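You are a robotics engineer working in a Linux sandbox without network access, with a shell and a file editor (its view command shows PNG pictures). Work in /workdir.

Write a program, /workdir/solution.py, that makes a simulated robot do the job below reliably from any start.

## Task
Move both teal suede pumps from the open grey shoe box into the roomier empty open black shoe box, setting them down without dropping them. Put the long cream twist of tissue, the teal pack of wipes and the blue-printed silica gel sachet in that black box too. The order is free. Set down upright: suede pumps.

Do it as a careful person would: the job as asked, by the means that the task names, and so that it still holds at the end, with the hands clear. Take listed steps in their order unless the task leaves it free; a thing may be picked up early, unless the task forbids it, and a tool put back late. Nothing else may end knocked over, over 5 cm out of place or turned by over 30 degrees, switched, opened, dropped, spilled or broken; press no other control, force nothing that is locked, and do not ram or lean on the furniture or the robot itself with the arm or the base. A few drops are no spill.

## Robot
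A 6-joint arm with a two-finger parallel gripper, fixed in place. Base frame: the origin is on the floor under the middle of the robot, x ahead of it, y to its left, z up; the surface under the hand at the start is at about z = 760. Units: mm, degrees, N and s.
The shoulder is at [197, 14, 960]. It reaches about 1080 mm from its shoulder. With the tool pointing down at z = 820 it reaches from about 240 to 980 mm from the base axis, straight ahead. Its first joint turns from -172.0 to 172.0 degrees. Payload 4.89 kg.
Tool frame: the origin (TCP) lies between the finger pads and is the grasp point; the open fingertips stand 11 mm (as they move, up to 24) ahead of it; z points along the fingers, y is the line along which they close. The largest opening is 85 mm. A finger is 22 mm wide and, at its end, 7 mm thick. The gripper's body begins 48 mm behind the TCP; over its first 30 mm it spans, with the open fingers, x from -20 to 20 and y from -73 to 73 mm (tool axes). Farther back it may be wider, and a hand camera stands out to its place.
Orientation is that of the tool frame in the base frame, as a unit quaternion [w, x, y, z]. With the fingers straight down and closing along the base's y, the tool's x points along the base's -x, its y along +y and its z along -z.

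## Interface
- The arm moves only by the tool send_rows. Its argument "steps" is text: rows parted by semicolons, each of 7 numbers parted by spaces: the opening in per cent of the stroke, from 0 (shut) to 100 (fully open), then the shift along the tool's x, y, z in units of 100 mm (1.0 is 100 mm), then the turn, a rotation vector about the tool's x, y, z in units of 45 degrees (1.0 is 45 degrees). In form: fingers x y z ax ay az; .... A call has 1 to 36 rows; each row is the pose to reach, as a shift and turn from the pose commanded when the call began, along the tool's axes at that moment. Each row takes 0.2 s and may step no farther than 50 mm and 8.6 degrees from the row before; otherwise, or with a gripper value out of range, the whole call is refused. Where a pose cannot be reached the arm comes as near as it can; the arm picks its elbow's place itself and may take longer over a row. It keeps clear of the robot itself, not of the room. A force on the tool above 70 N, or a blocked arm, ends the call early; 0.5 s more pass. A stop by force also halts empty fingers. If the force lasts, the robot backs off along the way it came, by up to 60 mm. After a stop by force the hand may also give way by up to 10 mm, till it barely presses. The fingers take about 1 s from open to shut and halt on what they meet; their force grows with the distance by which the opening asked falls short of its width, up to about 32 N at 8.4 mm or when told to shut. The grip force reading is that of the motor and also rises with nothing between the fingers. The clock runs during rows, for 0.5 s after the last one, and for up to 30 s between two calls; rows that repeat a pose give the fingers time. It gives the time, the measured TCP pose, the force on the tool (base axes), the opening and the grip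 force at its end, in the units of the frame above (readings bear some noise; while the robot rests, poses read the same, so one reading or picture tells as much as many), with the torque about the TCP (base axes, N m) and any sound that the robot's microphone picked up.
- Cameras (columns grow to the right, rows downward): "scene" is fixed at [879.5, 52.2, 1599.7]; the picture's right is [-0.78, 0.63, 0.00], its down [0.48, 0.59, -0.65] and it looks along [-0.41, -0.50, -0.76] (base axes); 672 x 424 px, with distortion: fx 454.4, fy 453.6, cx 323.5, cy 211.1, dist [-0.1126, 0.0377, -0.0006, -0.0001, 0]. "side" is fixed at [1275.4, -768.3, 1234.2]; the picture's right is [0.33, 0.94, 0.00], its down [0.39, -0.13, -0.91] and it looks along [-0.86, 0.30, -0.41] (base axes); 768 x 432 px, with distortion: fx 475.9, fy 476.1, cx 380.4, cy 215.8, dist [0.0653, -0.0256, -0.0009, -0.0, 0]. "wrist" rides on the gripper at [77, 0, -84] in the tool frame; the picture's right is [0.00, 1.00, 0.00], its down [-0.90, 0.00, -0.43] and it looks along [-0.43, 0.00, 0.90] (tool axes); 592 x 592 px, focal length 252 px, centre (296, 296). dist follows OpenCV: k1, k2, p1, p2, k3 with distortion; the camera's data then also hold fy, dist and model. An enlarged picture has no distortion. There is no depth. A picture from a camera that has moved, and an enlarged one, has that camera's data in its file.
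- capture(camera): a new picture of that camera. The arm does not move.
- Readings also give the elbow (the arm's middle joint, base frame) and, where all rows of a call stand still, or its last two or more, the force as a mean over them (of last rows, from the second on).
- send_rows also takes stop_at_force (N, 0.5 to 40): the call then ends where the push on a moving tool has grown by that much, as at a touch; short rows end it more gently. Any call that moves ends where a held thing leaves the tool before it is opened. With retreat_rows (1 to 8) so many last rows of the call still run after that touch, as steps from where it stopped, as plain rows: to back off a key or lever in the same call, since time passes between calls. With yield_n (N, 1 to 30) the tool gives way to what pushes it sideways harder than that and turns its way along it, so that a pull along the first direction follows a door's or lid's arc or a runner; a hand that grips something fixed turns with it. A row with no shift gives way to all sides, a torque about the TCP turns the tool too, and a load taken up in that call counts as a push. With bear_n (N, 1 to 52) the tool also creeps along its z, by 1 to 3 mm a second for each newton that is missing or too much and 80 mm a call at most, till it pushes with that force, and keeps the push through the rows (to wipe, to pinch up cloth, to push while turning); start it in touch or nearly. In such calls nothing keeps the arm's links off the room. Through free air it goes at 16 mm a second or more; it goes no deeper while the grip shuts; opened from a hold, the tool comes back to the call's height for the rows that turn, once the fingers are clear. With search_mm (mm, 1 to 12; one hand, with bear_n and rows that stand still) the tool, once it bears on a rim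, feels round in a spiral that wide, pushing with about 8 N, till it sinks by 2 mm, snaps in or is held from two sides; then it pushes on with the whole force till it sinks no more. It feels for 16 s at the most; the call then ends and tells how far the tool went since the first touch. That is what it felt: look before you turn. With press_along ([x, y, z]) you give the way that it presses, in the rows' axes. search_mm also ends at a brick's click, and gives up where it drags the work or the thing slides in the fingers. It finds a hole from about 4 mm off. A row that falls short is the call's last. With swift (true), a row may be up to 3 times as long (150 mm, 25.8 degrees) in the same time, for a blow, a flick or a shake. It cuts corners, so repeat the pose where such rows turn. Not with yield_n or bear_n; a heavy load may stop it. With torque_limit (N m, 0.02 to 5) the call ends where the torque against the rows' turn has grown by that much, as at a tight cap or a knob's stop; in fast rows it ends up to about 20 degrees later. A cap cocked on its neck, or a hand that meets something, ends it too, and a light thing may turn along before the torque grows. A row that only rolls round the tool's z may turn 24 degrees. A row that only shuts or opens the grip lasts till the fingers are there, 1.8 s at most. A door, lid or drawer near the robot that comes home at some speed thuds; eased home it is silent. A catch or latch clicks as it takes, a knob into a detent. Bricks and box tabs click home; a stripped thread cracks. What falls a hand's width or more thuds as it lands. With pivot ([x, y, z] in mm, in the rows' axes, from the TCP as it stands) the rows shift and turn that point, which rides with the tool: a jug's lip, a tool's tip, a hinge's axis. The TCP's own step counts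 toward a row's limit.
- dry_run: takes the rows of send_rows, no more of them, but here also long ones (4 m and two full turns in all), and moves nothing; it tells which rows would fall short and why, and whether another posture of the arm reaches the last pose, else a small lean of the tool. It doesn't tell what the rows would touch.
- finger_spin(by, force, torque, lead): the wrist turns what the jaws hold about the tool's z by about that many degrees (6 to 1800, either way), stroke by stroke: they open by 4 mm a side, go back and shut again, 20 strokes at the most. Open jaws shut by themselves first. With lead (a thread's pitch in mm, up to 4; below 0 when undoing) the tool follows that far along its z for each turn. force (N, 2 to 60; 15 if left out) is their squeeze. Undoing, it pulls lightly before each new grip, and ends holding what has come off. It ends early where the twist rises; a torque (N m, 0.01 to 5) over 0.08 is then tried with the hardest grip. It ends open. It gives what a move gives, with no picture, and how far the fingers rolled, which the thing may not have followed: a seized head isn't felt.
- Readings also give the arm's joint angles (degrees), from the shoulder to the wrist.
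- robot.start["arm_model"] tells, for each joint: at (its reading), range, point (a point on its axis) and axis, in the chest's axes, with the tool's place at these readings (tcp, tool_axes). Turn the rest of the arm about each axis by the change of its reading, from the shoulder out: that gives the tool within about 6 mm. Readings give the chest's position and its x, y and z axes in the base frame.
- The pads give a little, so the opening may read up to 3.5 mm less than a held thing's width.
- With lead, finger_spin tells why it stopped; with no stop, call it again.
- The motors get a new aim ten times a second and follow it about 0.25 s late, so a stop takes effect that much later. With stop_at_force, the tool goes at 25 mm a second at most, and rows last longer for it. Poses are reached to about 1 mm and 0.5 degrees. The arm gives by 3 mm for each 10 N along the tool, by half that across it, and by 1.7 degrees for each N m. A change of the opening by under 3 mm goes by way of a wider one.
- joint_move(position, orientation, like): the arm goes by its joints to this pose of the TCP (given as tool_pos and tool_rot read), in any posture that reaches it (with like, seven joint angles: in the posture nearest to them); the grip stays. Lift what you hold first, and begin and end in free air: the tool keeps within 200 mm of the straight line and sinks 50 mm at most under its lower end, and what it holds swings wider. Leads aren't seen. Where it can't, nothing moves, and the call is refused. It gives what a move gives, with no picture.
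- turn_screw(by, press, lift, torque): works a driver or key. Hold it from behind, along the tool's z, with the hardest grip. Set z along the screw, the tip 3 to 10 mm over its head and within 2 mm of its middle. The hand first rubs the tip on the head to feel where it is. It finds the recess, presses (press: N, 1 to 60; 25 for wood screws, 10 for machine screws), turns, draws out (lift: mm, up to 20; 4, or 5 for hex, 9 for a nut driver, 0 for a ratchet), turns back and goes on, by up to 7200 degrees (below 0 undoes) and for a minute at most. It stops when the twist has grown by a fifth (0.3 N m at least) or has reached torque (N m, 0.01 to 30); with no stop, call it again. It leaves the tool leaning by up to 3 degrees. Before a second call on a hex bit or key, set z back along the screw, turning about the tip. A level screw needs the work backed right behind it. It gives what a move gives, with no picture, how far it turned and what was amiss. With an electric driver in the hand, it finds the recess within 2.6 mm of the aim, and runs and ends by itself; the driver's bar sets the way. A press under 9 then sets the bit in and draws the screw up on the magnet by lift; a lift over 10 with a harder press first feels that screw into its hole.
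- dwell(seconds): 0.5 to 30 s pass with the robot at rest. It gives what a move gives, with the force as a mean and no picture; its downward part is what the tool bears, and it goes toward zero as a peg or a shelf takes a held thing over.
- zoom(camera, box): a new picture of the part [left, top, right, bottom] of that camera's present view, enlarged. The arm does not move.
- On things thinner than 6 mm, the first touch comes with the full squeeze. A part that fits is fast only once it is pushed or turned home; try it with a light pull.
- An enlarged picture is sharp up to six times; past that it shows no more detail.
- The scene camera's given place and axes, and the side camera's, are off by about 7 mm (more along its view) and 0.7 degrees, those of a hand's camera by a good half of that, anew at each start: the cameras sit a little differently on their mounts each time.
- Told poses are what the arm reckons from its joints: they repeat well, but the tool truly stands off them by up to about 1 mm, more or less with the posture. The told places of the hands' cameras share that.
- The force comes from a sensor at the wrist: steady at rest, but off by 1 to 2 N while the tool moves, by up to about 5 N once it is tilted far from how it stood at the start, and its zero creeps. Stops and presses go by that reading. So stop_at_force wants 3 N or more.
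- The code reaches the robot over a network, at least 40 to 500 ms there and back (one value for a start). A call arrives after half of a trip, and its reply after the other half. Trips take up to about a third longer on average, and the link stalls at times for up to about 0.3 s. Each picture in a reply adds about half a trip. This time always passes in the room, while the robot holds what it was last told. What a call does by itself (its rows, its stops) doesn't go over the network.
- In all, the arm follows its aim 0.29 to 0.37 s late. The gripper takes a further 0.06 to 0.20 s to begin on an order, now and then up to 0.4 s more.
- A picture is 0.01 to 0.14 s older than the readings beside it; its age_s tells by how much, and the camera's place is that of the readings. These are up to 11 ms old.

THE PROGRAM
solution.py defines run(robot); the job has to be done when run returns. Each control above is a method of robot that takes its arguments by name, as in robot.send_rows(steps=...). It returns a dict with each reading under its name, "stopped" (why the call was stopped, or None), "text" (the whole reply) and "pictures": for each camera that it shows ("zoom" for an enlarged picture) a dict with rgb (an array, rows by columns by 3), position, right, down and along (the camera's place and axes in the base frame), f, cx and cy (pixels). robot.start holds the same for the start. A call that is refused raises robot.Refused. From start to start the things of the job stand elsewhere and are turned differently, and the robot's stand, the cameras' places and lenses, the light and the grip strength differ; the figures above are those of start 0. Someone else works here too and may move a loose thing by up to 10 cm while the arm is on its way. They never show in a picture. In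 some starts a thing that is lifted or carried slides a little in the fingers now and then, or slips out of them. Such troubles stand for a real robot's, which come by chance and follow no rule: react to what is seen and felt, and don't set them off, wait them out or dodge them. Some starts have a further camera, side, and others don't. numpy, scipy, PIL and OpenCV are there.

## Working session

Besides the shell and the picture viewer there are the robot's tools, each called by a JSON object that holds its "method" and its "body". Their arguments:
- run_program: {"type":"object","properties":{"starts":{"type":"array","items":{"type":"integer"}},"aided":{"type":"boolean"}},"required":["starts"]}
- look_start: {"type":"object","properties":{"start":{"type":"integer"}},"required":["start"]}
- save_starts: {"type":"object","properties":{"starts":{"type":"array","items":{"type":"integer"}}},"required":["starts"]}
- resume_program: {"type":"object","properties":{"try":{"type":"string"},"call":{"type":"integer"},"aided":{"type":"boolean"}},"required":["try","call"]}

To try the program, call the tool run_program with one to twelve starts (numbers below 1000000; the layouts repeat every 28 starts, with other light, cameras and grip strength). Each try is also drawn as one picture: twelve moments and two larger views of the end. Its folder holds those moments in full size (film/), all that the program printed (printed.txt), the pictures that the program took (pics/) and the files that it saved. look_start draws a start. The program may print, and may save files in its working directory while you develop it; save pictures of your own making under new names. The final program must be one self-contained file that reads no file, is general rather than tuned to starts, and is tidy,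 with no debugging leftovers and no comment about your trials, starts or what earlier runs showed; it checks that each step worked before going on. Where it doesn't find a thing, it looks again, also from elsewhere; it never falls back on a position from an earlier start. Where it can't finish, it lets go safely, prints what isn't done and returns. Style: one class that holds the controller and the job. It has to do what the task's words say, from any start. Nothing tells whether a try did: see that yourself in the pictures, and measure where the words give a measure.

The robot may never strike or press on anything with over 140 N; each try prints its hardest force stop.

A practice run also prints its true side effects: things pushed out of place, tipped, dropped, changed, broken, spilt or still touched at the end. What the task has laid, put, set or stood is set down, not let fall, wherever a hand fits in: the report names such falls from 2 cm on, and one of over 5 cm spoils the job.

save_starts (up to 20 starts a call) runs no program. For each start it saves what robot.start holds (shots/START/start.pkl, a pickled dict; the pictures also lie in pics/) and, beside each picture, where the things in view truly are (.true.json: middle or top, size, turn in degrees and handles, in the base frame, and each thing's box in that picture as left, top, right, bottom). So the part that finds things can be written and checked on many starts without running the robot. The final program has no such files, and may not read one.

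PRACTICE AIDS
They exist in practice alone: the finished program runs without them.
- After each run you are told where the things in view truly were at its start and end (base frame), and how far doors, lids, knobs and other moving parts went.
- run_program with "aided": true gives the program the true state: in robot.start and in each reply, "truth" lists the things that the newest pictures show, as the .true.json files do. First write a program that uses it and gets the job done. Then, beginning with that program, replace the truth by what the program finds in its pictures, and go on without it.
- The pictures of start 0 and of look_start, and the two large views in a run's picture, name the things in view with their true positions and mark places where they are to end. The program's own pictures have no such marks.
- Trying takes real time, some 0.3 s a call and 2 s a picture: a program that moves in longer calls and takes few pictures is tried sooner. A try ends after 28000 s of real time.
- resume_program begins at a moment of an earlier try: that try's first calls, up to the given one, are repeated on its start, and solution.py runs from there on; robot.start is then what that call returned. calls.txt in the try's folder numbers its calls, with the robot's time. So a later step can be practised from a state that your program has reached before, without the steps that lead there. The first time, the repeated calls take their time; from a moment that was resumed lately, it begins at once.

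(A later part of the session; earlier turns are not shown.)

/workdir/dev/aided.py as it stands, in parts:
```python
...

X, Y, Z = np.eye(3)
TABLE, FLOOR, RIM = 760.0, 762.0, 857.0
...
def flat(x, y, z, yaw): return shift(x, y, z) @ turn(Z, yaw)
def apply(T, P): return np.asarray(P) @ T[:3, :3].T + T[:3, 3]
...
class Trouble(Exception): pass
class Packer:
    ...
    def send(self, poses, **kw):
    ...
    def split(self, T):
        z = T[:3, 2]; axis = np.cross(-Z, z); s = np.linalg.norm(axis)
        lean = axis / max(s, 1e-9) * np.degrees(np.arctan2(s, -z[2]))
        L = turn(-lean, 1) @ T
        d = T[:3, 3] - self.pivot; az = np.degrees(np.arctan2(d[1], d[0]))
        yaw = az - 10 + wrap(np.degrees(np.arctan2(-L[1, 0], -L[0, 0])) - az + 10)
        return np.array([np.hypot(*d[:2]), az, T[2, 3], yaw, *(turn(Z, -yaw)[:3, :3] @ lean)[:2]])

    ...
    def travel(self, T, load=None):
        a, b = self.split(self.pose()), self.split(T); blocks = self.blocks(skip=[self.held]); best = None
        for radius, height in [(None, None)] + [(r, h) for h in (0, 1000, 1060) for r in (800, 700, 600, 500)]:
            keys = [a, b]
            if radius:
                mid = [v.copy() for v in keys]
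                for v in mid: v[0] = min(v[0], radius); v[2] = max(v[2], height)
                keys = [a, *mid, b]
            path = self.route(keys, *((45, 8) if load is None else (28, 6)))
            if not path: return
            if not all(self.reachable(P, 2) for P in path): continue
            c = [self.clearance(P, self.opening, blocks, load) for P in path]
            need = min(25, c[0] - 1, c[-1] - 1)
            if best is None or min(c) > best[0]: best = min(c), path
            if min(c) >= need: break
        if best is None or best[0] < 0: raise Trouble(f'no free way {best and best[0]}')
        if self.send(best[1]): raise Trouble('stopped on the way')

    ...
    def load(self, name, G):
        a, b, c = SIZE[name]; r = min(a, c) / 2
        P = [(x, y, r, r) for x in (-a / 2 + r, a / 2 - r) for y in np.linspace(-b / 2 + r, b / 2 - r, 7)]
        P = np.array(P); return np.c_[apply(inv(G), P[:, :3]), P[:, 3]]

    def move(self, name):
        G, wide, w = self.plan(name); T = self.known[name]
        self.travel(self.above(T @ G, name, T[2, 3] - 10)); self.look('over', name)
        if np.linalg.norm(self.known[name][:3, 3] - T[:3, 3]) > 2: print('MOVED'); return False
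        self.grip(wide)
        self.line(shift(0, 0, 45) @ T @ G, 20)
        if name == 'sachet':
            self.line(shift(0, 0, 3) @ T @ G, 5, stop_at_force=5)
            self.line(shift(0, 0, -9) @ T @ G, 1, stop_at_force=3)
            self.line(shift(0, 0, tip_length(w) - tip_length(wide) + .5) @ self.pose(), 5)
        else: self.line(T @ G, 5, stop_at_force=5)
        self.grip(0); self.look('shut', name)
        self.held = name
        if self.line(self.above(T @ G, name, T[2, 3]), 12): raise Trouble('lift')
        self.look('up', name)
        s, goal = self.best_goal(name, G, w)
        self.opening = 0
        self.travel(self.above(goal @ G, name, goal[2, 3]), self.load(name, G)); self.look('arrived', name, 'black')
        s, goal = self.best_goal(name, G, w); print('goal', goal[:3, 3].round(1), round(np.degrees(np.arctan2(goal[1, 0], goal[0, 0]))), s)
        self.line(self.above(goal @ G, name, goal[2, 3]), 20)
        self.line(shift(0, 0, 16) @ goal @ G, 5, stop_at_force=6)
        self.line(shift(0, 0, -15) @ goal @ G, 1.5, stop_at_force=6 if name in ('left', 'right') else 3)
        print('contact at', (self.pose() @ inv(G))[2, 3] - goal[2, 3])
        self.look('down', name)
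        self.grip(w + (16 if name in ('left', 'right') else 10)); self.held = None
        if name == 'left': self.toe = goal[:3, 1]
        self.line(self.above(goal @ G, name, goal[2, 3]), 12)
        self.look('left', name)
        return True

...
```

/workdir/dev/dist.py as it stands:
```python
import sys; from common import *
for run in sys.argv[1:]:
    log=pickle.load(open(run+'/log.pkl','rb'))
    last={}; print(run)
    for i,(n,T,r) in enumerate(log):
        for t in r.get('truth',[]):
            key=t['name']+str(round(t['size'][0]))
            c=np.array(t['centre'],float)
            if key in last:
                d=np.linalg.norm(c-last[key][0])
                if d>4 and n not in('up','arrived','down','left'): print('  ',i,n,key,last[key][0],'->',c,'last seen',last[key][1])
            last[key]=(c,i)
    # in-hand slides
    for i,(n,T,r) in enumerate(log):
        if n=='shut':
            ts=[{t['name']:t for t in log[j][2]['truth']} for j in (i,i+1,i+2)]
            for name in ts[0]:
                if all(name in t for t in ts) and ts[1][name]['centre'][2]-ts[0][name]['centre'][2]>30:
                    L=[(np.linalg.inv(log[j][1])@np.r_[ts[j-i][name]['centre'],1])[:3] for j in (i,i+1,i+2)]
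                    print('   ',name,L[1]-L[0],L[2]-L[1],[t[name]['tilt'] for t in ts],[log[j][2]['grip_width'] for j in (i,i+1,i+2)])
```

```bash
cd /workdir/dev && sed -i "s/for t in r.get('truth',\[\]):/for t in [t for t in r.get('truth',[]) if 'centre' in t]:/; s/for t in log\[j\]\[2\]\['truth'\]}/for t in log[j][2]['truth'] if 'centre' in t}/" dist.py && python dist.py ../runs/009_*
```

```text
../runs/009_start1
   1 s0 shoe box lid190 [ 285. -909. 1088.] -> [ 276. -915.  998.] last seen 1
   2 s1 shoe box lid190 [ 276. -915.  998.] -> [ 888. -317.  909.] last seen 1
   2 s1 shoe box lid190 [ 888. -317.  909.] -> [1027. -176.  998.] last seen 2
   2 s1 shoe box lid190 [1027. -176.  998.] -> [ 888. -314.  819.] last seen 2
   3 s2 shoe box lid190 [ 888. -314.  819.] -> [ 888. -317.  909.] last seen 2
   3 s2 shoe box lid190 [ 888. -317.  909.] -> [ 888. -314.  819.] last seen 3
   5 s4 shoe box lid190 [ 888. -314.  819.] -> [ 888. -317.  909.] last seen 3Traceback (most recent call last):
  File "/workdir/dev/dist.py", line 7, in <module>
    key=t['name']+str(round(t['size'][0]))
                            ~^^^^^^^^
KeyError: 'size'
```

```bash
cd /workdir/dev && sed -i "s/if 'centre' in t\]/if 'centre' in t and 'size' in t and 'lid' not in t['name'] and not (t['name']=='shoe box' and t['size'][0]>140)]/" dist.py && python dist.py ../runs/009_*
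```

```text
../runs/009_start1Traceback (most recent call last):
  File "/workdir/dev/dist.py", line 20, in <module>
    print('   ',name,L[1]-L[0],L[2]-L[1],[t[name]['tilt'] for t in ts],[log[j][2]['grip_width'] for j in (i,i+1,i+2)])
                                                                        ~~~~~~~~~^^^^^^^^^^^^^^
KeyError: 'grip_width'
```

```bash
cd /workdir/dev && sed -i "s/,\[log\[j\]\[2\]\['grip_width'\] for j in (i,i+1,i+2)\]//" dist.py && python dist.py ../runs/009_*; python -c "
import pickle
l=pickle.load(open('../runs/009_start1/log.pkl','rb'))
print(l[1][2].keys(), l[1][2]['text']); print({k:v for k,v in l[1][2]['pictures']['wrist'].items() if k!='rgb'})
for t in l[0][2]['truth']: print(t)
"
```

```text
../runs/009_start1
    silica gel sachet [ 0.34  0.32 -0.7 ] [-0.38  0.06  0.8 ] [0, 1, 1]
    shoe box lid [-1.21 -1.38 28.73] [-311.5  -123.52  178.99] [0, 0, 0]
    left suede pump [ 0.1  -0.45  2.77] [ 0.15 -0.6  -0.27] [1, 3, 4]
    right suede pump [-0.32  0.51  0.43] [-0.15 -0.27 -0.54] [0, 1, 1]
    shoe box [ 2.51 -4.49 22.51] [-189.71 -407.34   92.7 ] [0, 0, 0]
    shoe box lid [  1.29 -16.32 -67.32] [-191.84 -392.09  272.56] [0, 0, 0]
    tissue twist [ 0.86 -0.24  0.2 ] [-0.36 -0.32 -0.32] [2, 1, 18]
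    shoe box lid [10.63  1.48 26.47] [ 531.61 -243.75  195.57] [0, 0, 0]
    sealed wipes pack [-0.34 -0.3   0.1 ] [ 0.05 -0.55 -0.3 ] [0, 1, 0]
../runs/009_start12
    silica gel sachet [ 0.09 -0.11  0.6 ] [-0.28  0.35  0.2 ] [0, 0, 1]
    shoe box lid [ 0.31 -4.29 31.35] [ 131.1  -164.01  180.75] [0, 0, 0]
    left suede pump [ 0.76 -0.59  2.11] [-0.19  0.78  0.63] [0, 3, 3]
    right suede pump [-0.09 -0.18  0.51] [ 1.    0.16 -0.05] [1, 1, 1]
    shoe box [-1.42  4.61 25.76] [-70.35 520.87  89.04] [0, 0, 0]
    shoe box lid [  -2.6    19.81 -154.22] [-69.14 505.69 269.02] [0, 0, 0]
    tissue twist [-0.96 -0.03 -0.4 ] [ 0.75 -0.34  0.06] [2, 2, 16]
    sealed wipes pack [-0.36  0.04 -0.49] [-0.5  -0.62  0.89] [0, 1, 0]
../runs/009_start14
    silica gel sachet [ 0.02 -0.08  0.4 ] [-0.19  0.6  -0.1 ] [0, 0, 1]
    shoe box lid [ 0.26 -3.1  34.54] [ 600.81 -219.4   176.19] [0, 0, 0]
    left suede pump [ 0.42 -0.87  1.25] [-0.18 -0.14  0.67] [1, 3, 3]
    right suede pump [0.   0.13 0.02] [-0.29 -0.38  0.14] [0, 1, 1]
    shoe box [-1.88  4.73 26.25] [-100.93  610.42   -1.2 ] [0, 0, 0]
    tissue twist [ 0.3  -0.75  0.1 ] [-0.21 -0.26  0.18] [4, 4, 16]
    sealed wipes pack [0.36 0.13 0.2 ] [-0.08 -0.48 -0.5 ] [0, 0, 0]
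    shoe box lid [  8.73   7.1  -61.75] [715.95  91.39 180.2 ] [0, 0, 0]
../runs/009_start2
    silica gel sachet [-0.57  0.41 -0.5 ] [ 0.24 -0.56  0.3 ] [0, 0, 1]
    left suede pump [0.13 0.4  3.01] [-0.11 -1.06  0.31] [1, 3, 4]
    right suede pump [-0.14  0.81  0.2 ] [ 0.33 -0.88  0.55] [0, 1, 2]
    shoe box [-4.57  3.78 27.53] [236.23 372.52  91.53] [0, 0, 0]
    tissue twist [ 0.02 -0.13  0.  ] [-0.41 -0.3   1.01] [2, 3, 18]
    sealed wipes pack [-0.48 -0.93 -0.2 ] [ 0.33  0.42 -0.1 ] [0, 0, 0]
../runs/009_start26
    silica gel sachet [0.09 0.04 0.3 ] [-0.05  0.65 -1.  ] [0, 0, 0]
    left suede pump [ 0.97 -0.33  2.53] [0.04 0.49 0.26] [0, 2, 3]
    right suede pump [ 0.2   0.89 -0.51] [ 0.06 -0.65  0.16] [1, 2, 1]
    shoe box [-5.94  5.82 22.96] [-70.04 520.7   90.68] [0, 0, 0]
    shoe box lid [  -9.24   22.23 -156.9 ] [-66.81 504.34 270.54] [0, 0, 0]
    tissue twist [-0.15  0.06 -0.7 ] [0.16 0.62 0.93] [1, 2, 16]
    sealed wipes pack [ 0.63  0.34 -0.2 ] [-0.39 -0.54  0.1 ] [0, 1, 0]
    shoe box [-0.27 -2.58 24.01] [ 179.78 -174.3    94.86] [0, 0, 0]
../runs/009_start3
    silica gel sachet [ 0.79 -0.21 -0.39] [-0.73 -1.18  0.29] [0, 1, 0]
    left suede pump [-0.12  1.05  2.89] [ 0.15 -0.4   0.14] [1, 3, 4]
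    right suede pump [ 0.34  0.35 -0.19] [0.21 0.27 0.55] [0, 2, 1]
    shoe box [-1.52  3.55 22.84] [-75.37 516.44  90.4 ] [0, 0, 0]
    tissue twist [-0.23 -0.35 -0.7 ] [0.53 0.92 0.06] [2, 2, 18]
    sealed wipes pack [-0.94 -0.02  0.2 ] [ 0.88  0.21 -0.3 ] [0, 0, 0]
../runs/009_start7
    silica gel sachet [ 0.62 -0.33  0.01] [-0.7  -0.66  0.5 ] [0, 1, 0]
    shoe box [538.5  120.73  34.55] [-575.55 -306.5    88.94] [0, 0, 0]
    left suede pump [ 0.88 -0.7   2.55] [-0.61  0.54 -0.03] [1, 3, 3]
    right suede pump [ 0.19 -0.16  0.35] [ 0.08  0.2  -0.97] [1, 1, 1]
    shoe box [-1.3   4.87 27.35] [-69.46 521.76  90.03] [0, 0, 0]
    shoe box lid [  -1.92   19.   -152.64] [-68.85 507.6  270.03] [0, 0, 0]
    tissue twist [-0.33  0.15 -0.2 ] [ 0.43 -0.68  0.59] [1, 1, 16]
    sealed wipes pack [-0.48 -0.38 -0.3 ] [ 0.67 -1.18  0.02] [0, 0, 1]
../runs/009_start9
    silica gel sachet [-0.54 -0.31  0.3 ] [ 0.89 -0.24 -0.5 ] [0, 1, 0]
    left suede pump [-0.12  0.17  3.43] [-0.45  0.16  0.44] [1, 3, 3]
    right suede pump [-1.06  0.54  0.26] [ 0.19 -0.12  0.76] [0, 1, 1]
    shoe box [-2.81  4.59 26.98] [-175.59  551.19   90.84] [0, 0, 0]
    tissue twist [-0.55  0.01  0.2 ] [ 0.31 -0.46 -0.55] [1, 2, 18]
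    shoe box lid [ 9.87  4.58 31.04] [189.4    1.33 309.12] [0, 0, 0]
    sealed wipes pack [0.53 0.23 0.5 ] [-0.78  0.12 -0.5 ] [0, 0, 0]
dict_keys(['stopped', 'text', 'taken', 'truth', 'pictures']) taken
{'position': array([ 285.6, -425.9, 1244. ]), 'right': array([ 0.8831,  0.4693, -0.0012]), 'down': array([ 0.4231, -0.7952,  0.4343]), 'along': array([ 0.2029, -0.384 , -0.9008]), 'f': 252.5, 'cx': 296.0, 'cy': 296.0, 'age_s': 0.051}
{'name': 'left suede pump', 'centre': [537.0, -703.0, 803.0], 'size': [72.0, 251.0, 81.0], 'yaw': 52.0, 'tilt': 0, 'foot_top_z': [762.0, 844.0]}
{'name': 'black shoe box', 'top': [634.0, -452.0, 762.0], 'size': [174.0, 274.0], 'yaw': -42.0}
{'name': 'right suede pump', 'centre': [506.0, -753.0, 803.0], 'size': [72.0, 251.0, 81.0], 'yaw': -128.0, 'tilt': 0, 'foot_top_z': [762.0, 844.0]}
{'name': 'tissue twist', 'centre': [194.0, -552.0, 777.0], 'size': [160.0, 33.0, 34.0], 'yaw': -130.0, 'tilt': 0, 'foot_top_z': [760.0, 794.0]}
{'name': 'leather pump box', 'centre': [634.0, -452.0, 809.0], 'size': [183.0, 283.0, 97.0], 'yaw': -42.0, 'tilt': 0, 'foot_top_z': [760.0, 857.0]}
{'name': 'sealed wipes pack', 'centre': [425.0, -382.0, 773.0], 'size': [94.0, 66.0, 26.0], 'yaw': -99.0, 'tilt': 0, 'foot_top_z': [760.0, 786.0]}
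{'name': 'silica gel sachet', 'centre': [636.0, -177.0, 762.0], 'size': [34.0, 36.0, 4.0], 'yaw': 64.0, 'tilt': 0, 'foot_top_z': [760.0, 764.0]}
{'name': 'shoe box', 'centre': [520.0, -730.0, 809.0], 'size': [134.0, 281.0, 97.0], 'yaw': -131.0, 'tilt': 0, 'foot_top_z': [760.0, 857.0]}
```

```bash
cd /workdir/dev && python - <<'E'
s=open('aided.py').read()
s=s.replace("X, Y, Z = np.eye(3)","""import builtins
def print(*a):
    builtins.print(*a, file=open('dbg.txt', 'a'))
    if str(a[0]).startswith(('MOVED', 'TROUBLE')): builtins.print(*a)
X, Y, Z = np.eye(3)""")
s=s.replace("if self.send(best[1]): raise Trouble('stopped on the way')","if self.send(best[1]): raise Trouble('stopped on the way: ' + self.state['stopped'])")
s=s.replace("raise Trouble('lift')","raise Trouble('lift: ' + self.state['stopped'])")
open('aided.py','w').write(s)
E
cp aided.py ../solution.py
```

```text
(no output)
```

{"method": "run_program", "body": {"starts": [100,101,102,103,104,105,106,107,109,111,120,122], "aided": true}}

```text
start 100: the program ran to its end; ended at 229 s after 114 calls; force stops 0; side effects: none; picture: runs/010_start100/film.png
truly, at the start (base frame, mm): left suede pump middle [572.0, -668.0, 803.0], turned 52.0 degrees; black shoe box top [729.0, -487.0, 762.0], turned -140.0 degrees; right suede pump middle [542.0, -718.0, 803.0], turned -128.0 degrees; tissue twist middle [318.0, -509.0, 777.0], turned 92.0 degrees; leather pump box middle [729.0, -487.0, 809.0], turned -140.0 degrees; sealed wipes pack middle [651.0, -245.0, 773.0], turned -79.0 degrees; silica gel sachet middle [714.0, -161.0, 762.0], turned 61.0 degrees
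truly, at the end (base frame, mm): left suede pump middle [761.0, -463.0, 803.0], turned 38.0 degrees; black shoe box top [729.0, -486.0, 762.0], turned -140.0 degrees; right suede pump middle [701.0, -509.0, 803.0], turned -139.0 degrees; tissue twist middle [775.0, -489.0, 809.0], turned 122.0 degrees; leather pump box middle [729.0, -486.0, 809.0], turned -140.0 degrees; sealed wipes pack middle [711.0, -503.0, 801.0], turned 42.0 degrees; silica gel sachet middle [675.0, -473.0, 764.0], turned 40.0 degrees; bottle cap middle [813.0, -694.0, 877.0], turned -135.0 degrees; shoe box lid middle [923.0, -282.0, 909.0], turned -136.0 degrees; small bottle middle [813.0, -694.0, 821.0], turned -135.0 degrees; shoe box middle [923.0, -282.0, 893.0], turned -135.0 degrees; pen middle [882.0, -609.0, 764.0], turned -137.0 degrees; tape roll middle [813.0, -694.0, 782.0], turned -135.0 degrees; polishing rag middle [713.0, -681.0, 764.0], its own corners [[636.0, -642.0, 766.0], [675.0, -603.0, 766.0], [781.0, -720.0, 784.0], [747.0, -752.0, 772.0]], 34% lying open; hang tag middle [978.0, -550.0, 789.0], turned -178.0 degrees; shoe box lid middle [923.0, -279.0, 819.0], turned -136.0 degrees

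start 101: the program ran to its end; ended at 233 s after 114 calls; force stops 0; side effects: none; picture: runs/010_start101/film.png
truly, at the start (base frame, mm): left suede pump middle [572.0, -668.0, 803.0], turned 52.0 degrees; black shoe box top [740.0, -455.0, 762.0], turned -154.0 degrees; right suede pump middle [542.0, -718.0, 803.0], turned -128.0 degrees; tissue twist middle [283.0, -449.0, 777.0], turned -72.0 degrees; leather pump box middle [740.0, -455.0, 809.0], turned -154.0 degrees; sealed wipes pack middle [356.0, -294.0, 773.0], turned -45.0 degrees; silica gel sachet middle [616.0, -37.0, 762.0], turned -160.0 degrees
truly, at the end (base frame, mm): left suede pump middle [776.0, -438.0, 803.0], turned 24.0 degrees; black shoe box top [741.0, -453.0, 762.0], turned -154.0 degrees; right suede pump middle [707.0, -469.0, 803.0], turned -154.0 degrees; tissue twist middle [786.0, -464.0, 808.0], turned -72.0 degrees; leather pump box middle [741.0, -453.0, 809.0], turned -154.0 degrees; sealed wipes pack middle [719.0, -465.0, 801.0], turned 27.0 degrees; silica gel sachet middle [691.0, -427.0, 764.0], turned -64.0 degrees; shoe box lid middle [923.0, -282.0, 909.0], turned -136.0 degrees; bottle cap middle [813.0, -694.0, 877.0], turned -135.0 degrees; shoe box middle [923.0, -282.0, 893.0], turned -135.0 degrees; shoe box lid middle [923.0, -279.0, 819.0], turned -136.0 degrees; small bottle middle [813.0, -694.0, 821.0], turned -135.0 degrees; pen middle [882.0, -609.0, 764.0], turned -137.0 degrees; hang tag middle [978.0, -550.0, 789.0], turned -178.0 degrees; touch-up crayon middle [1032.0, -486.0, 815.0], turned -147.0 degrees; tape roll middle [813.0, -694.0, 782.0], turned -135.0 degrees

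start 102: the program ran to its end; ended at 258 s after 115 calls; force stops 0; side effects: none; picture: runs/010_start102/film.png
truly, at the start (base frame, mm): left suede pump middle [537.0, -703.0, 803.0], turned 52.0 degrees; black shoe box top [642.0, -451.0, 762.0], turned -36.0 degrees; right suede pump middle [506.0, -753.0, 803.0], turned -128.0 degrees; tissue twist middle [307.0, -591.0, 777.0], turned 22.0 degrees; leather pump box middle [642.0, -451.0, 809.0], turned -36.0 degrees; sealed wipes pack middle [319.0, -401.0, 773.0], turned 114.0 degrees; silica gel sachet middle [385.0, -285.0, 762.0], turned -175.0 degrees; shoe box lid middle [285.0, -909.0, 1088.0], turned -135.0 degrees; packed size 39 shoe box middle [285.0, -910.0, 1073.0], turned -135.0 degrees; shoe box lid middle [276.0, -915.0, 998.0], turned -135.0 degrees; shoe box middle [276.0, -915.0, 983.0], turned -135.0 degrees
truly, at the end (base frame, mm): left suede pump middle [675.0, -476.0, 803.0], turned -39.0 degrees; black shoe box top [643.0, -451.0, 762.0], turned -36.0 degrees; right suede pump middle [615.0, -430.0, 803.0], turned 146.0 degrees; tissue twist middle [652.0, -495.0, 809.0], turned 46.0 degrees; leather pump box middle [643.0, -451.0, 809.0], turned -36.0 degrees; sealed wipes pack middle [620.0, -435.0, 801.0], turned 141.0 degrees; silica gel sachet middle [635.0, -389.0, 764.0], turned -126.0 degrees; shoe box lid middle [888.0, -317.0, 909.0], turned -136.0 degrees; bottle cap middle [778.0, -730.0, 877.0], turned -135.0 degrees; shoe box middle [888.0, -317.0, 893.0], turned -135.0 degrees; shoe box lid middle [888.0, -314.0, 819.0], turned -136.0 degrees; small bottle middle [778.0, -730.0, 821.0], turned -135.0 degrees; pen middle [847.0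, -644.0, 764.0], turned -137.0 degrees; hang tag middle [943.0, -585.0, 789.0], turned -178.0 degrees; tape roll middle [778.0, -730.0, 782.0], turned -135.0 degrees; polishing rag middle [678.0, -716.0, 764.0], its own corners [[601.0, -677.0, 766.0], [639.0, -638.0, 766.0], [746.0, -755.0, 784.0], [712.0, -788.0, 772.0]], 34% lying open

start 103: the program ran to its end; ended at 252 s after 114 calls; force stops 0; side effects: none; picture: runs/010_start103/film.png
truly, at the start (base frame, mm): left suede pump middle [501.0, -668.0, 803.0], turned 52.0 degrees; black shoe box top [706.0, -436.0, 762.0], turned -133.0 degrees; right suede pump middle [471.0, -718.0, 803.0], turned -128.0 degrees; tissue twist middle [234.0, -401.0, 777.0], turned -49.0 degrees; leather pump box middle [706.0, -436.0, 809.0], turned -133.0 degrees; sealed wipes pack middle [378.0, -231.0, 773.0], turned 68.0 degrees; silica gel sachet middle [496.0, -69.0, 762.0], turned -5.0 degrees; shoe box lid middle [250.0, -874.0, 1088.0], turned -135.0 degrees; packed size 39 shoe box middle [249.0, -874.0, 1073.0], turned -135.0 degrees; shoe box lid middle [241.0, -880.0, 998.0], turned -135.0 degrees; shoe box middle [241.0, -880.0, 983.0], turned -135.0 degrees; shoe box lid middle [239.0, -884.0, 909.0], turned -135.0 degrees
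truly, at the end (base frame, mm): left suede pump middle [733.0, -409.0, 803.0], turned 46.0 degrees; black shoe box top [706.0, -435.0, 762.0], turned -133.0 degrees; right suede pump middle [680.0, -463.0, 803.0], turned -133.0 degrees; tissue twist middle [751.0, -429.0, 808.0], turned -50.0 degrees; leather pump box middle [706.0, -435.0, 809.0], turned -133.0 degrees; sealed wipes pack middle [690.0, -455.0, 801.0], turned 48.0 degrees; silica gel sachet middle [650.0, -429.0, 764.0], turned 47.0 degrees; shoe box lid middle [853.0, -282.0, 909.0], turned -136.0 degrees; shoe box middle [852.0, -282.0, 893.0], turned -135.0 degrees; bottle cap middle [743.0, -694.0, 877.0], turned -135.0 degrees; shoe box lid middle [852.0, -279.0, 819.0], turned -136.0 degrees; touch-up crayon middle [961.0, -486.0, 815.0], turned -147.0 degrees; hang tag middle [907.0, -550.0, 789.0], turned -178.0 degrees; pen middle [812.0, -609.0, 764.0], turned -137.0 degrees; small bottle middle [743.0, -694.0, 821.0], turned -135.0 degrees; shoe box middle [852.0, -279.0, 804.0], turned -136.0 degrees

start 104: the program ran to its end; ended at 220 s after 116 calls; force stops 0; side effects: none; picture: runs/010_start104/film.png
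truly, at the start (base frame, mm): left suede pump middle [572.0, -668.0, 803.0], turned 52.0 degrees; black shoe box top [777.0, -425.0, 762.0], turned -137.0 degrees; right suede pump middle [542.0, -718.0, 803.0], turned -128.0 degrees; tissue twist middle [207.0, -525.0, 777.0], turned -130.0 degrees; leather pump box middle [777.0, -425.0, 809.0], turned -137.0 degrees; sealed wipes pack middle [485.0, -263.0, 773.0], turned -3.0 degrees; silica gel sachet middle [530.0, -119.0, 762.0], turned 171.0 degrees
truly, at the end (base frame, mm): left suede pump middle [808.0, -399.0, 803.0], turned 41.0 degrees; black shoe box top [777.0, -424.0, 762.0], turned -137.0 degrees; right suede pump middle [751.0, -448.0, 803.0], turned -136.0 degrees; tissue twist middle [824.0, -421.0, 808.0], turned -55.0 degrees; leather pump box middle [777.0, -424.0, 809.0], turned -137.0 degrees; sealed wipes pack middle [760.0, -441.0, 801.0], turned 44.0 degrees; silica gel sachet middle [723.0, -413.0, 764.0], turned -47.0 degrees; shoe box lid middle [923.0, -282.0, 909.0], turned -136.0 degrees; shoe box middle [923.0, -282.0, 893.0], turned -135.0 degrees; shoe box lid middle [923.0, -279.0, 819.0], turned -136.0 degrees; bottle cap middle [813.0, -694.0, 877.0], turned -135.0 degrees; touch-up crayon middle [1032.0, -486.0, 815.0], turned -147.0 degrees; shoe box middle [923.0, -279.0, 804.0], turned -136.0 degrees; hang tag middle [978.0, -550.0, 789.0], turned -178.0 degrees; pen middle [882.0, -609.0, 764.0], turned -137.0 degrees; small bottle middle [813.0, -694.0, 821.0], turned -135.0 degrees

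start 105: the program ran to its end; ended at 228 s after 116 calls; force stops 0; side effects: none; picture: runs/010_start105/film.png
truly, at the start (base frame, mm): left suede pump middle [607.0, -633.0, 803.0], turned 52.0 degrees; black shoe box top [813.0, -389.0, 762.0], turned -137.0 degrees; right suede pump middle [577.0, -682.0, 803.0], turned -128.0 degrees; tissue twist middle [264.0, -480.0, 777.0], turned -133.0 degrees; leather pump box middle [813.0, -389.0, 809.0], turned -137.0 degrees; sealed wipes pack middle [567.0, -259.0, 773.0], turned -141.0 degrees; silica gel sachet middle [747.0, -102.0, 762.0], turned -109.0 degrees; shoe box lid middle [356.0, -839.0, 1088.0], turned -135.0 degrees; packed size 39 shoe box middle [355.0, -839.0, 1073.0], turned -135.0 degrees; shoe box lid middle [347.0, -845.0, 998.0], turned -135.0 degrees; shoe box middle [347.0, -845.0, 983.0], turned -135.0 degrees; shoe box lid middle [345.0, -848.0, 909.0], turned -135.0 degrees
truly, at the end (base frame, mm): left suede pump middle [843.0, -364.0, 803.0], turned 42.0 degrees; black shoe box top [812.0, -389.0, 762.0], turned -137.0 degrees; right suede pump middle [783.0, -416.0, 803.0], turned -138.0 degrees; tissue twist middle [858.0, -388.0, 809.0], turned -49.0 degrees; leather pump box middle [812.0, -389.0, 809.0], turned -137.0 degrees; sealed wipes pack middle [792.0, -409.0, 801.0], turned -139.0 degrees; silica gel sachet middle [759.0, -378.0, 764.0], turned 43.0 degrees; shoe box lid middle [959.0, -247.0, 909.0], turned -136.0 degrees; shoe box middle [958.0, -247.0, 893.0], turned -135.0 degrees; shoe box lid middle [958.0, -244.0, 819.0], turned -136.0 degrees; bottle cap middle [849.0, -659.0, 877.0], turned -135.0 degrees; touch-up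 crayon middle [1067.0, -451.0, 815.0], turned -147.0 degrees; shoe box middle [958.0, -244.0, 804.0], turned -136.0 degrees; hang tag middle [1013.0, -515.0, 789.0], turned -178.0 degrees; pen middle [918.0, -573.0, 764.0], turned -137.0 degrees; small bottle middle [849.0, -659.0, 821.0], turned -135.0 degrees

start 106: the program ran to its end; ended at 227 s after 116 calls; force stops 0; side effects: none; picture: runs/010_start106/film.png
truly, at the start (base frame, mm): left suede pump middle [607.0, -633.0, 803.0], turned 52.0 degrees; black shoe box top [812.0, -390.0, 762.0], turned -138.0 degrees; right suede pump middle [577.0, -682.0, 803.0], turned -128.0 degrees; tissue twist middle [270.0, -510.0, 777.0], turned -131.0 degrees; leather pump box middle [812.0, -390.0, 809.0], turned -138.0 degrees; sealed wipes pack middle [579.0, -271.0, 773.0], turned 50.0 degrees; silica gel sachet middle [769.0, -51.0, 762.0], turned 56.0 degrees
truly, at the end (base frame, mm): left suede pump middle [841.0, -366.0, 803.0], turned 41.0 degrees; black shoe box top [812.0, -388.0, 762.0], turned -137.0 degrees; right suede pump middle [784.0, -414.0, 803.0], turned -137.0 degrees; tissue twist middle [858.0, -386.0, 808.0], turned -53.0 degrees; leather pump box middle [812.0, -388.0, 809.0], turned -137.0 degrees; sealed wipes pack middle [793.0, -407.0, 801.0], turned -139.0 degrees; silica gel sachet middle [758.0, -377.0, 764.0], turned 42.0 degrees; shoe box lid middle [959.0, -247.0, 909.0], turned -136.0 degrees; shoe box middle [958.0, -247.0, 893.0], turned -135.0 degrees; shoe box lid middle [958.0, -244.0, 819.0], turned -136.0 degrees; bottle cap middle [849.0, -659.0, 877.0], turned -135.0 degrees; touch-up crayon middle [1067.0, -451.0, 815.0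], turned -147.0 degrees; shoe box middle [958.0, -244.0, 804.0], turned -136.0 degrees; hang tag middle [1013.0, -515.0, 789.0], turned -178.0 degrees; pen middle [918.0, -573.0, 764.0], turned -137.0 degrees; small bottle middle [849.0, -659.0, 821.0], turned -135.0 degrees

start 107: the program ran to its end; ended at 221 s after 116 calls; force stops 0; side effects: none; picture: runs/010_start107/film.png
truly, at the start (base frame, mm): left suede pump middle [537.0, -703.0, 803.0], turned 52.0 degrees; black shoe box top [742.0, -460.0, 762.0], turned -137.0 degrees; right suede pump middle [506.0, -753.0, 803.0], turned -128.0 degrees; tissue twist middle [194.0, -442.0, 777.0], turned -149.0 degrees; leather pump box middle [742.0, -460.0, 809.0], turned -137.0 degrees; sealed wipes pack middle [470.0, -394.0, 773.0], turned -124.0 degrees; silica gel sachet middle [735.0, -163.0, 762.0], turned -116.0 degrees; shoe box lid middle [888.0, -317.0, 909.0], turned -136.0 degrees; shoe box middle [888.0, -317.0, 893.0], turned -135.0 degrees; shoe box lid middle [888.0, -314.0, 819.0], turned -136.0 degrees; shoe box middle [887.0, -314.0, 804.0], turned -136.0 degrees; shoe box lid middle [1027.0, -176.0, 998.0], turned -135.0 degrees; empty size 38 shoe box middle [1027.0, -176.0, 983.0], turned -135.0 degrees
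truly, at the end (base frame, mm): left suede pump middle [773.0, -434.0, 803.0], turned 40.0 degrees; right suede pump middle [714.0, -486.0, 803.0], turned -138.0 degrees; tissue twist middle [788.0, -457.0, 808.0], turned -55.0 degrees; leather pump box middle [742.0, -459.0, 809.0], turned -137.0 degrees; sealed wipes pack middle [725.0, -477.0, 801.0], turned 44.0 degrees; silica gel sachet middle [687.0, -450.0, 764.0], turned -47.0 degrees; shoe box lid middle [888.0, -317.0, 909.0], turned -136.0 degrees; shoe box middle [888.0, -317.0, 893.0], turned -135.0 degrees; shoe box lid middle [888.0, -314.0, 819.0], turned -136.0 degrees; bottle cap middle [778.0, -730.0, 877.0], turned -135.0 degrees; touch-up crayon middle [997.0, -522.0, 815.0], turned -147.0 degrees; shoe box middle [887.0, -314.0, 804.0], turned -136.0 degrees; hang tag middle [943.0, -585.0, 789.0], turned -178.0 degrees; pen middle [847.0, -644.0, 764.0], turned -137.0 degrees; small bottle middle [778.0, -730.0, 821.0], turned -135.0 degrees; tag bundle middle [1009.0, -482.0, 785.0], turned -133.0 degrees

start 109: the program ran to its end; ended at 212 s after 114 calls; force stops 0; side effects: none; picture: runs/010_start109/film.png
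truly, at the start (base frame, mm): left suede pump middle [536.0, -633.0, 803.0], turned 52.0 degrees; black shoe box top [722.0, -401.0, 762.0], turned 51.0 degrees; right suede pump middle [506.0, -682.0, 803.0], turned -128.0 degrees; tissue twist middle [323.0, -338.0, 777.0], turned 89.0 degrees; leather pump box middle [722.0, -401.0, 809.0], turned 51.0 degrees; sealed wipes pack middle [476.0, -103.0, 773.0], turned 74.0 degrees; silica gel sachet middle [531.0, -237.0, 762.0], turned 8.0 degrees; packed size 39 shoe box middle [285.0, -839.0, 1073.0], turned -135.0 degrees; shoe box lid middle [285.0, -839.0, 1088.0], turned -135.0 degrees
truly, at the end (base frame, mm): left suede pump middle [745.0, -372.0, 803.0], turned 51.0 degrees; black shoe box top [721.0, -399.0, 762.0], turned 51.0 degrees; right suede pump middle [698.0, -427.0, 803.0], turned -128.0 degrees; tissue twist middle [765.0, -392.0, 809.0], turned 133.0 degrees; leather pump box middle [721.0, -399.0, 809.0], turned 51.0 degrees; sealed wipes pack middle [706.0, -418.0, 801.0], turned 53.0 degrees; silica gel sachet middle [667.0, -396.0, 764.0], turned 51.0 degrees; shoe box lid middle [888.0, -247.0, 909.0], turned -136.0 degrees; shoe box middle [888.0, -247.0, 893.0], turned -135.0 degrees; bottle cap middle [778.0, -659.0, 877.0], turned -135.0 degrees; shoe box lid middle [887.0, -244.0, 819.0], turned -136.0 degrees; hang tag middle [942.0, -515.0, 789.0], turned -178.0 degrees; touch-up crayon middle [996.0, -451.0, 815.0], turned -147.0 degrees; pen middle [847.0, -573.0, 764.0], turned -137.0 degrees; small bottle middle [778.0, -659.0, 821.0], turned -135.0 degrees; shoe box middle [887.0, -244.0, 804.0], turned -136.0 degrees

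start 111: the program ran to its end; ended at 217 s after 114 calls; force stops 0; side effects: none; picture: runs/010_start111/film.png
truly, at the start (base frame, mm): left suede pump middle [572.0, -668.0, 803.0], turned 52.0 degrees; black shoe box top [710.0, -434.0, 762.0], turned 40.0 degrees; right suede pump middle [542.0, -718.0, 803.0], turned -128.0 degrees; tissue twist middle [308.0, -348.0, 777.0], turned 61.0 degrees; leather pump box middle [710.0, -434.0, 809.0], turned 40.0 degrees; sealed wipes pack middle [463.0, -249.0, 773.0], turned -63.0 degrees; silica gel sachet middle [715.0, -85.0, 762.0], turned 7.0 degrees
truly, at the end (base frame, mm): left suede pump middle [739.0, -411.0, 803.0], turned 40.0 degrees; black shoe box top [710.0, -432.0, 762.0], turned 40.0 degrees; right suede pump middle [681.0, -456.0, 803.0], turned -139.0 degrees; tissue twist middle [755.0, -434.0, 809.0], turned 123.0 degrees; leather pump box middle [710.0, -432.0, 809.0], turned 40.0 degrees; sealed wipes pack middle [691.0, -450.0, 801.0], turned 42.0 degrees; silica gel sachet middle [648.0, -425.0, 764.0], turned 40.0 degrees; shoe box lid middle [923.0, -282.0, 909.0], turned -136.0 degrees; bottle cap middle [813.0, -694.0, 877.0], turned -135.0 degrees; shoe box middle [923.0, -282.0, 893.0], turned -135.0 degrees; shoe box lid middle [923.0, -279.0, 819.0], turned -136.0 degrees; small bottle middle [813.0, -694.0, 821.0], turned -135.0 degrees; pen middle [882.0, -609.0, 764.0], turned -137.0 degrees; hang tag middle [978.0, -550.0, 789.0], turned -178.0 degrees; tape roll middle [813.0, -694.0, 782.0], turned -135.0 degrees; shoe box middle [923.0, -279.0, 804.0], turned -136.0 degrees

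start 120: the program ran to its end; ended at 214 s after 115 calls; force stops 0; side effects: none; picture: runs/010_start120/film.png
truly, at the start (base frame, mm): left suede pump middle [607.0, -633.0, 803.0], turned 52.0 degrees; black shoe box top [813.0, -389.0, 762.0], turned -137.0 degrees; right suede pump middle [577.0, -682.0, 803.0], turned -128.0 degrees; tissue twist middle [280.0, -364.0, 777.0], turned -142.0 degrees; leather pump box middle [813.0, -389.0, 809.0], turned -137.0 degrees; sealed wipes pack middle [561.0, -242.0, 773.0], turned -38.0 degrees; silica gel sachet middle [566.0, -85.0, 762.0], turned 137.0 degrees
truly, at the end (base frame, mm): left suede pump middle [842.0, -363.0, 803.0], turned 42.0 degrees; right suede pump middle [785.0, -414.0, 803.0], turned -137.0 degrees; tissue twist middle [859.0, -385.0, 809.0], turned -55.0 degrees; leather pump box middle [813.0, -389.0, 809.0], turned -137.0 degrees; sealed wipes pack middle [796.0, -406.0, 801.0], turned 45.0 degrees; silica gel sachet middle [759.0, -376.0, 764.0], turned -137.0 degrees; shoe box lid middle [959.0, -247.0, 909.0], turned -136.0 degrees; shoe box middle [958.0, -247.0, 893.0], turned -135.0 degrees; shoe box lid middle [958.0, -244.0, 819.0], turned -136.0 degrees; bottle cap middle [849.0, -659.0, 877.0], turned -135.0 degrees; touch-up crayon middle [1067.0, -451.0, 815.0], turned -147.0 degrees; shoe box middle [958.0, -244.0, 804.0], turned -136.0 degrees; hang tag middle [1013.0, -515.0, 789.0], turned -178.0 degrees; pen middle [918.0, -573.0, 764.0], turned -137.0 degrees; small bottle middle [849.0, -659.0, 821.0], turned -135.0 degrees; tag bundle middle [1079.0, -412.0, 785.0], turned -133.0 degrees

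start 122: the program ran to its end; ended at 255 s after 116 calls; force stops 0; side effects: none; picture: runs/010_start122/film.png
truly, at the start (base frame, mm): left suede pump middle [572.0, -597.0, 803.0], turned 52.0 degrees; black shoe box top [777.0, -354.0, 762.0], turned -137.0 degrees; right suede pump middle [542.0, -647.0, 803.0], turned -128.0 degrees; tissue twist middle [229.0, -376.0, 777.0], turned 83.0 degrees; leather pump box middle [777.0, -354.0, 809.0], turned -137.0 degrees; sealed wipes pack middle [487.0, -321.0, 773.0], turned -139.0 degrees; silica gel sachet middle [696.0, -75.0, 762.0], turned 111.0 degrees; shoe box middle [556.0, -624.0, 809.0], turned -131.0 degrees; shoe box lid middle [320.0, -803.0, 1088.0], turned -135.0 degrees; packed size 39 shoe box middle [320.0, -804.0, 1073.0], turned -135.0 degrees
truly, at the end (base frame, mm): left suede pump middle [804.0, -329.0, 803.0], turned 43.0 degrees; black shoe box top [777.0, -352.0, 762.0], turned -137.0 degrees; right suede pump middle [750.0, -376.0, 803.0], turned -136.0 degrees; tissue twist middle [823.0, -352.0, 809.0], turned 125.0 degrees; leather pump box middle [777.0, -352.0, 809.0], turned -137.0 degrees; sealed wipes pack middle [759.0, -370.0, 801.0], turned 44.0 degrees; silica gel sachet middle [721.0, -342.0, 764.0], turned -137.0 degrees; shoe box lid middle [923.0, -211.0, 909.0], turned -136.0 degrees; shoe box middle [923.0, -211.0, 893.0], turned -135.0 degrees; bottle cap middle [813.0, -624.0, 877.0], turned -135.0 degrees; shoe box lid middle [923.0, -208.0, 819.0], turned -136.0 degrees; touch-up crayon middle [1032.0, -416.0, 815.0], turned -147.0 degrees; hang tag middle [978.0, -479.0, 789.0], turned -178.0 degrees; shoe box middle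 [923.0, -208.0, 804.0], turned -136.0 degrees; pen middle [882.0, -538.0, 764.0], turned -137.0 degrees; small bottle middle [813.0, -624.0, 821.0], turned -135.0 degrees
```

```bash
cd /workdir/dev && python dist.py ../runs/010_* | grep -v "shoe box" | awk '{$1=$1};1' | python -c "
import sys,re
for l in sys.stdin:
    l=l.rstrip()
    if l.startswith('..'): print(l); continue
    v=re.findall(r'\[([^\]]*)\]',l)
    a=[abs(float(x)) for s in v[:2] for x in s.split()]
    if max(a)>3.6 or '->' in l: print('   ',l)
"; grep -h -v "force on the tool changed" ../runs/010_*/dbg.txt | grep -i -E "stopp|sound|thud|click|reach" | cut -c1-200 | head; df -h /workdir | tail -1
```

```text
../runs/010_start100
../runs/010_start101
../runs/010_start102
    16 shut right suede pump72 [ 506. -753. 803.] -> [ 509. -750. 803.] last seen 15
../runs/010_start103
../runs/010_start104
../runs/010_start105
../runs/010_start106
../runs/010_start107
../runs/010_start109
../runs/010_start111
../runs/010_start120
../runs/010_start122
    left suede pump [ 0.16 -1.05 4.13] [0.14 0.22 0.03] [0, 4, 4]
/dev/vda        252G  3.1G   79G   4% /
```

```bash
cd /workdir/dev && cat > data.py <<'E'
import numpy as np, cv2, pickle, glob, re, time, sys
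from scipy.spatial.transform import Rotation
np.set_printoptions(precision=1,suppress=True,linewidth=170)
RUNS=sorted(glob.glob('/workdir/runs/009_*')+glob.glob('/workdir/runs/010_*'),key=lambda s:int(s.split('start')[-1]))
NAMES = {'left suede pump': 'left', 'right suede pump': 'right', 'tissue twist': 'tissue', 'sealed wipes pack': 'wipes', 'silica gel sachet': 'sachet', 'leather pump box': 'black'}
def truths(r):
    out={}
    for t in r.get('truth',[]):
        n=NAMES.get(t['name'],'grey' if t['name']=='shoe box' and t['size'][0]<140 else None)
        if n: out[n]=(np.array([*t['centre'][:2],t['foot_top_z'][0]]),t['yaw']+(90 if n in('tissue','wipes') else 0),t)
    return out
def load(run):
    log=pickle.load(open(run+'/log.pkl','rb')); known={}; out=[]
    for tag,T,r in log:
        known={**known,**truths(r)}
        out.append(dict(tag=tag,T=T,pic=r['pictures']['wrist'],truth=known,seen=truths(r)))
    first=out[5]['truth']
    for e in out[:5]: e['truth']=first
    return out
def num(run): return int(run.split('start')[-1])
E
cat > cal.py <<'E'
from data import *
from scipy.optimize import least_squares
import itertools
def camT(p):
    U,_,V=np.linalg.svd(np.array([p['right'],p['down'],p['along']]).T); T=np.eye(4); T[:3,:3]=U@V; T[:3,3]=p['position']; return T
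def mount(x):
    T=np.eye(4); T[:3,:3]=Rotation.from_rotvec(x[3:6],degrees=True).as_matrix(); T[:3,3]=x[:3]; return T
def feats(p):
    g=cv2.createCLAHE(3,(4,4)).apply(cv2.cvtColor(p['rgb'],cv2.COLOR_RGB2GRAY))
    m=np.zeros(g.shape,np.uint8); m[:int(p['cy']+p['f']*0.13)]=255
    k,d=cv2.SIFT_create(contrastThreshold=0.015,enable_precise_upscale=True).detectAndCompute(g,m)
    uv=np.array([q.pt for q in k]); r=np.c_[(uv+OFF-(p['cx'],p['cy']))/p['f'],np.ones(len(uv))]
    return r/np.linalg.norm(r,axis=1,keepdims=True),d
OFF=0.0
def meet(A,B,a,b):
    da,db=np.einsum('nij,nj->ni',A[:,:3,:3],a),np.einsum('nij,nj->ni',B[:,:3,:3],b)
    n=np.cross(da,db); s=np.linalg.norm(n,axis=1); w=B[:,:3,3]-A[:,:3,3]
    ta=(np.cross(w,db)*n).sum(1)/s**2; tb=(np.cross(w,da)*n).sum(1)/s**2
    return (n*w).sum(1)/s/np.hypot(ta,tb)*252,A[:,:3,3]+da*ta[:,None],s
def calib(pics,plane=1.0):
    F=[feats(p) for p in pics]; C=np.array([camT(p) for p in pics]); M=[]
    for i,j in itertools.combinations(range(len(pics)),2):
        M+=[(i,j,*F[i][0][a.queryIdx],*F[j][0][a.trainIdx]) for a,b in cv2.BFMatcher().knnMatch(F[i][1],F[j][1],k=2) if a.distance<0.8*b.distance]
    M=np.array(M)
    def gaps(x):
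        K=C@mount(x); return meet(K[M[:,0].astype(int)],K[M[:,1].astype(int)],M[:,2:5],M[:,5:8])
    e,P,s=gaps(np.zeros(6)); M=M[(abs(e)<12)&(abs(P[:,2]-850)<150)&(s>.1)]
    x=np.zeros(6); flat=np.zeros(len(M),bool)
    def res(x):
        e,P,s=gaps(x); return np.r_[e,((P[:,2]-760)*s)[flat]*.4*plane,x/[20,20,25,2,2,2]]
    for fs in (3,1,.4,.4):
        x=least_squares(res,x,loss='cauchy',f_scale=fs).x
        e,P,s=gaps(x); flat=(abs(e)<1)&(abs(P[:,2]-760)<8)
    return x,len(M),(abs(e)<.7).sum(),np.median(abs(e)),flat.sum(),np.median(P[flat,2])
if __name__=='__main__':
  ref={}
  for run in RUNS:
    L=load(run); t=time.time()
    a=calib([e['pic'] for e in L[:6]]); t=time.time()-t
    b=calib([e['pic'] for e in L[:6]],0)
    c=calib([e['pic'] for e in L if e['tag'] in('start','s0','s1','s2','s3','s4','grey0','grey1','black0','over','left','black_right','end')],0)
    ref[num(run)]=(a[0],c[0])
    np.set_printoptions(precision=2)
    print(num(run),c[0],'| plane',a[0]-c[0],a[1:3],'%.2f %d %.1f'%a[3:],'| none',b[0][:3]-c[0][:3],'%.1f %.1f'%(b[5],c[5]),'%.1fs'%t)
  pickle.dump(ref,open('mounts.pkl','wb'))
E
python cal.py
```

```text
1 [-0.12 -0.94  3.86 -0.23 -0.21 -0.2 ] | plane [ 0.34  0.35 -0.58  0.01 -0.04 -0.  ] (1016, np.int64(898)) 0.19 851 760.0 | none [ 0.32  1.31 -1.  ] 760.8 759.4 1.0s
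2 [ 2.18  0.33 -6.38  0.22  0.08 -0.25] | plane [ 0.27  0.14 -1.19 -0.04 -0.03 -0.01] (586, np.int64(458)) 0.28 423 760.1 | none [ 0.69  1.2  -0.61] 760.0 759.5 1.4s
3 [ 0.2  -0.93  4.26  0.02  0.35  0.31] | plane [ 1.17 -0.42  0.16 -0.04 -0.14 -0.01] (758, np.int64(597)) 0.30 583 760.0 | none [ 1.07  1.02 -2.15] 762.7 759.6 1.3s
7 [3.92 3.38 6.66 0.48 0.03 0.11] | plane [-0.01  0.4   0.55  0.08  0.01 -0.03] (1630, np.int64(1442)) 0.23 1351 760.0 | none [ 0.38  2.02 -1.98] 762.9 760.9 1.5s
9 [ 3.92  4.11 -9.37 -0.04  0.35 -0.33] | plane [ 0.95  0.46 -0.44  0.03 -0.1  -0.02] (560, np.int64(448)) 0.30 424 760.0 | none [ 1.    2.04 -1.83] 762.0 759.8 1.3s
12 [ -1.6   -0.99 -10.63   0.25   0.28   0.35] | plane [ 0.11  0.27 -1.41 -0.04 -0.02  0.03] (877, np.int64(750)) 0.25 703 760.1 | none [-0.06  0.4  -1.09] 759.9 759.1 1.0s
14 [-1.24  2.26  0.07 -0.33  0.25 -0.29] | plane [ 0.39 -0.06 -0.78 -0.03 -0.05 -0.01] (556, np.int64(426)) 0.32 399 759.9 | none [-0.9   0.05 -2.58] 761.6 759.5 1.3s
26 [-1.7   1.45  0.52 -0.35  0.22  0.08] | plane [ 0.03 -0.68  0.17 -0.07 -0.    0.02] (517, np.int64(412)) 0.30 374 760.0 | none [-0.15 -0.59  0.26] 759.9 760.5 1.1s
100 [ 0.68 -1.09 -2.28 -0.14  0.2   0.13] | plane [ 1.35  0.34  0.08  0.05 -0.12 -0.06] (589, np.int64(421)) 0.40 369 760.0 | none [ 0.74  0.99 -1.15] 761.2 760.5 1.5s
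101 [ 1.83 -1.5  -6.47  0.47  0.48  0.25] | plane [-0.27  0.83 -1.94 -0.01  0.04 -0.  ] (476, np.int64(351)) 0.37 304 760.0 | none [-0.52  1.92 -4.23] 762.5 759.0 1.6s
102 [-0.8   0.45  0.42 -0.39  0.22 -0.17] | plane [ 0.93 -0.8  -0.35 -0.09 -0.12  0.04] (390, np.int64(299)) 0.34 296 759.9 | none [ 0.64 -0.09 -2.04] 761.9 759.8 1.2s
103 [-4.29 -1.85  2.04  0.02 -0.02  0.09] | plane [ 0.04  0.86 -1.01  0.04  0.01  0.01] (951, np.int64(846)) 0.21 828 760.2 | none [ 0.62  0.9  -1.4 ] 760.5 759.2 1.1s
104 [ 3.02 -1.57  2.75 -0.1  -0.29  0.02] | plane [ 0.68  0.11 -0.07  0.   -0.06 -0.09] (1125, np.int64(995)) 0.22 956 760.0 | none [0.61 0.43 0.6 ] 759.4 759.8 1.0s
105 [ -0.49  -0.5  -12.78   0.16   0.3   -0.28] | plane [ 0.25 -0.2  -0.16 -0.04 -0.04  0.03] (1199, np.int64(1050)) 0.20 1022 760.1 | none [ 0.75  1.5  -1.76] 762.3 759.6 1.2s
106 [ 2.03  2.66 -3.93 -0.08 -0.21  0.26] | plane [ 0.5  -1.62  1.45 -0.13 -0.03 -0.  ] (633, np.int64(416)) 0.42 324 760.3 | none [ 0.48  1.85 -2.2 ] 763.3 761.6 1.5s
107 [ 4.58 -1.06 -1.3  -0.28  0.33 -0.35] | plane [-0.36  0.55 -0.81  0.01  0.03  0.07] (690, np.int64(568)) 0.29 475 760.3 | none [-0.37  1.89 -2.9 ] 762.6 759.3 1.3s
109 [ 3.32  4.69  1.81 -0.2   0.54  0.37] | plane [ 0.29  0.09 -1.18 -0.06 -0.04  0.  ] (664, np.int64(584)) 0.20 574 760.0 | none [ 0.43 -1.43 -0.12] 758.3 759.3 0.9s
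111 [-2.88  0.95 -8.78 -0.31  0.11 -0.16] | plane [ 0.5   1.17 -1.49  0.05 -0.07 -0.02] (585, np.int64(450)) 0.33 424 760.0 | none [ 0.85  0.29 -0.71] 758.9 759.3 1.3s
120 [-2.95 -1.72 -9.56  0.03 -0.2   0.23] | plane [ 0.05  0.69  0.82  0.11  0.01 -0.02] (810, np.int64(662)) 0.27 613 760.0 | none [ 0.02  1.17 -0.05] 761.0 761.1 1.2s
122 [ 1.29  0.14  5.88  0.12  0.21 -0.37] | plane [ 0.19  0.16 -0.43 -0.01 -0.02 -0.  ] (965, np.int64(805)) 0.25 736 760.0 | none [ 0.36  0.85 -1.06] 760.9 759.7 0.8s
```

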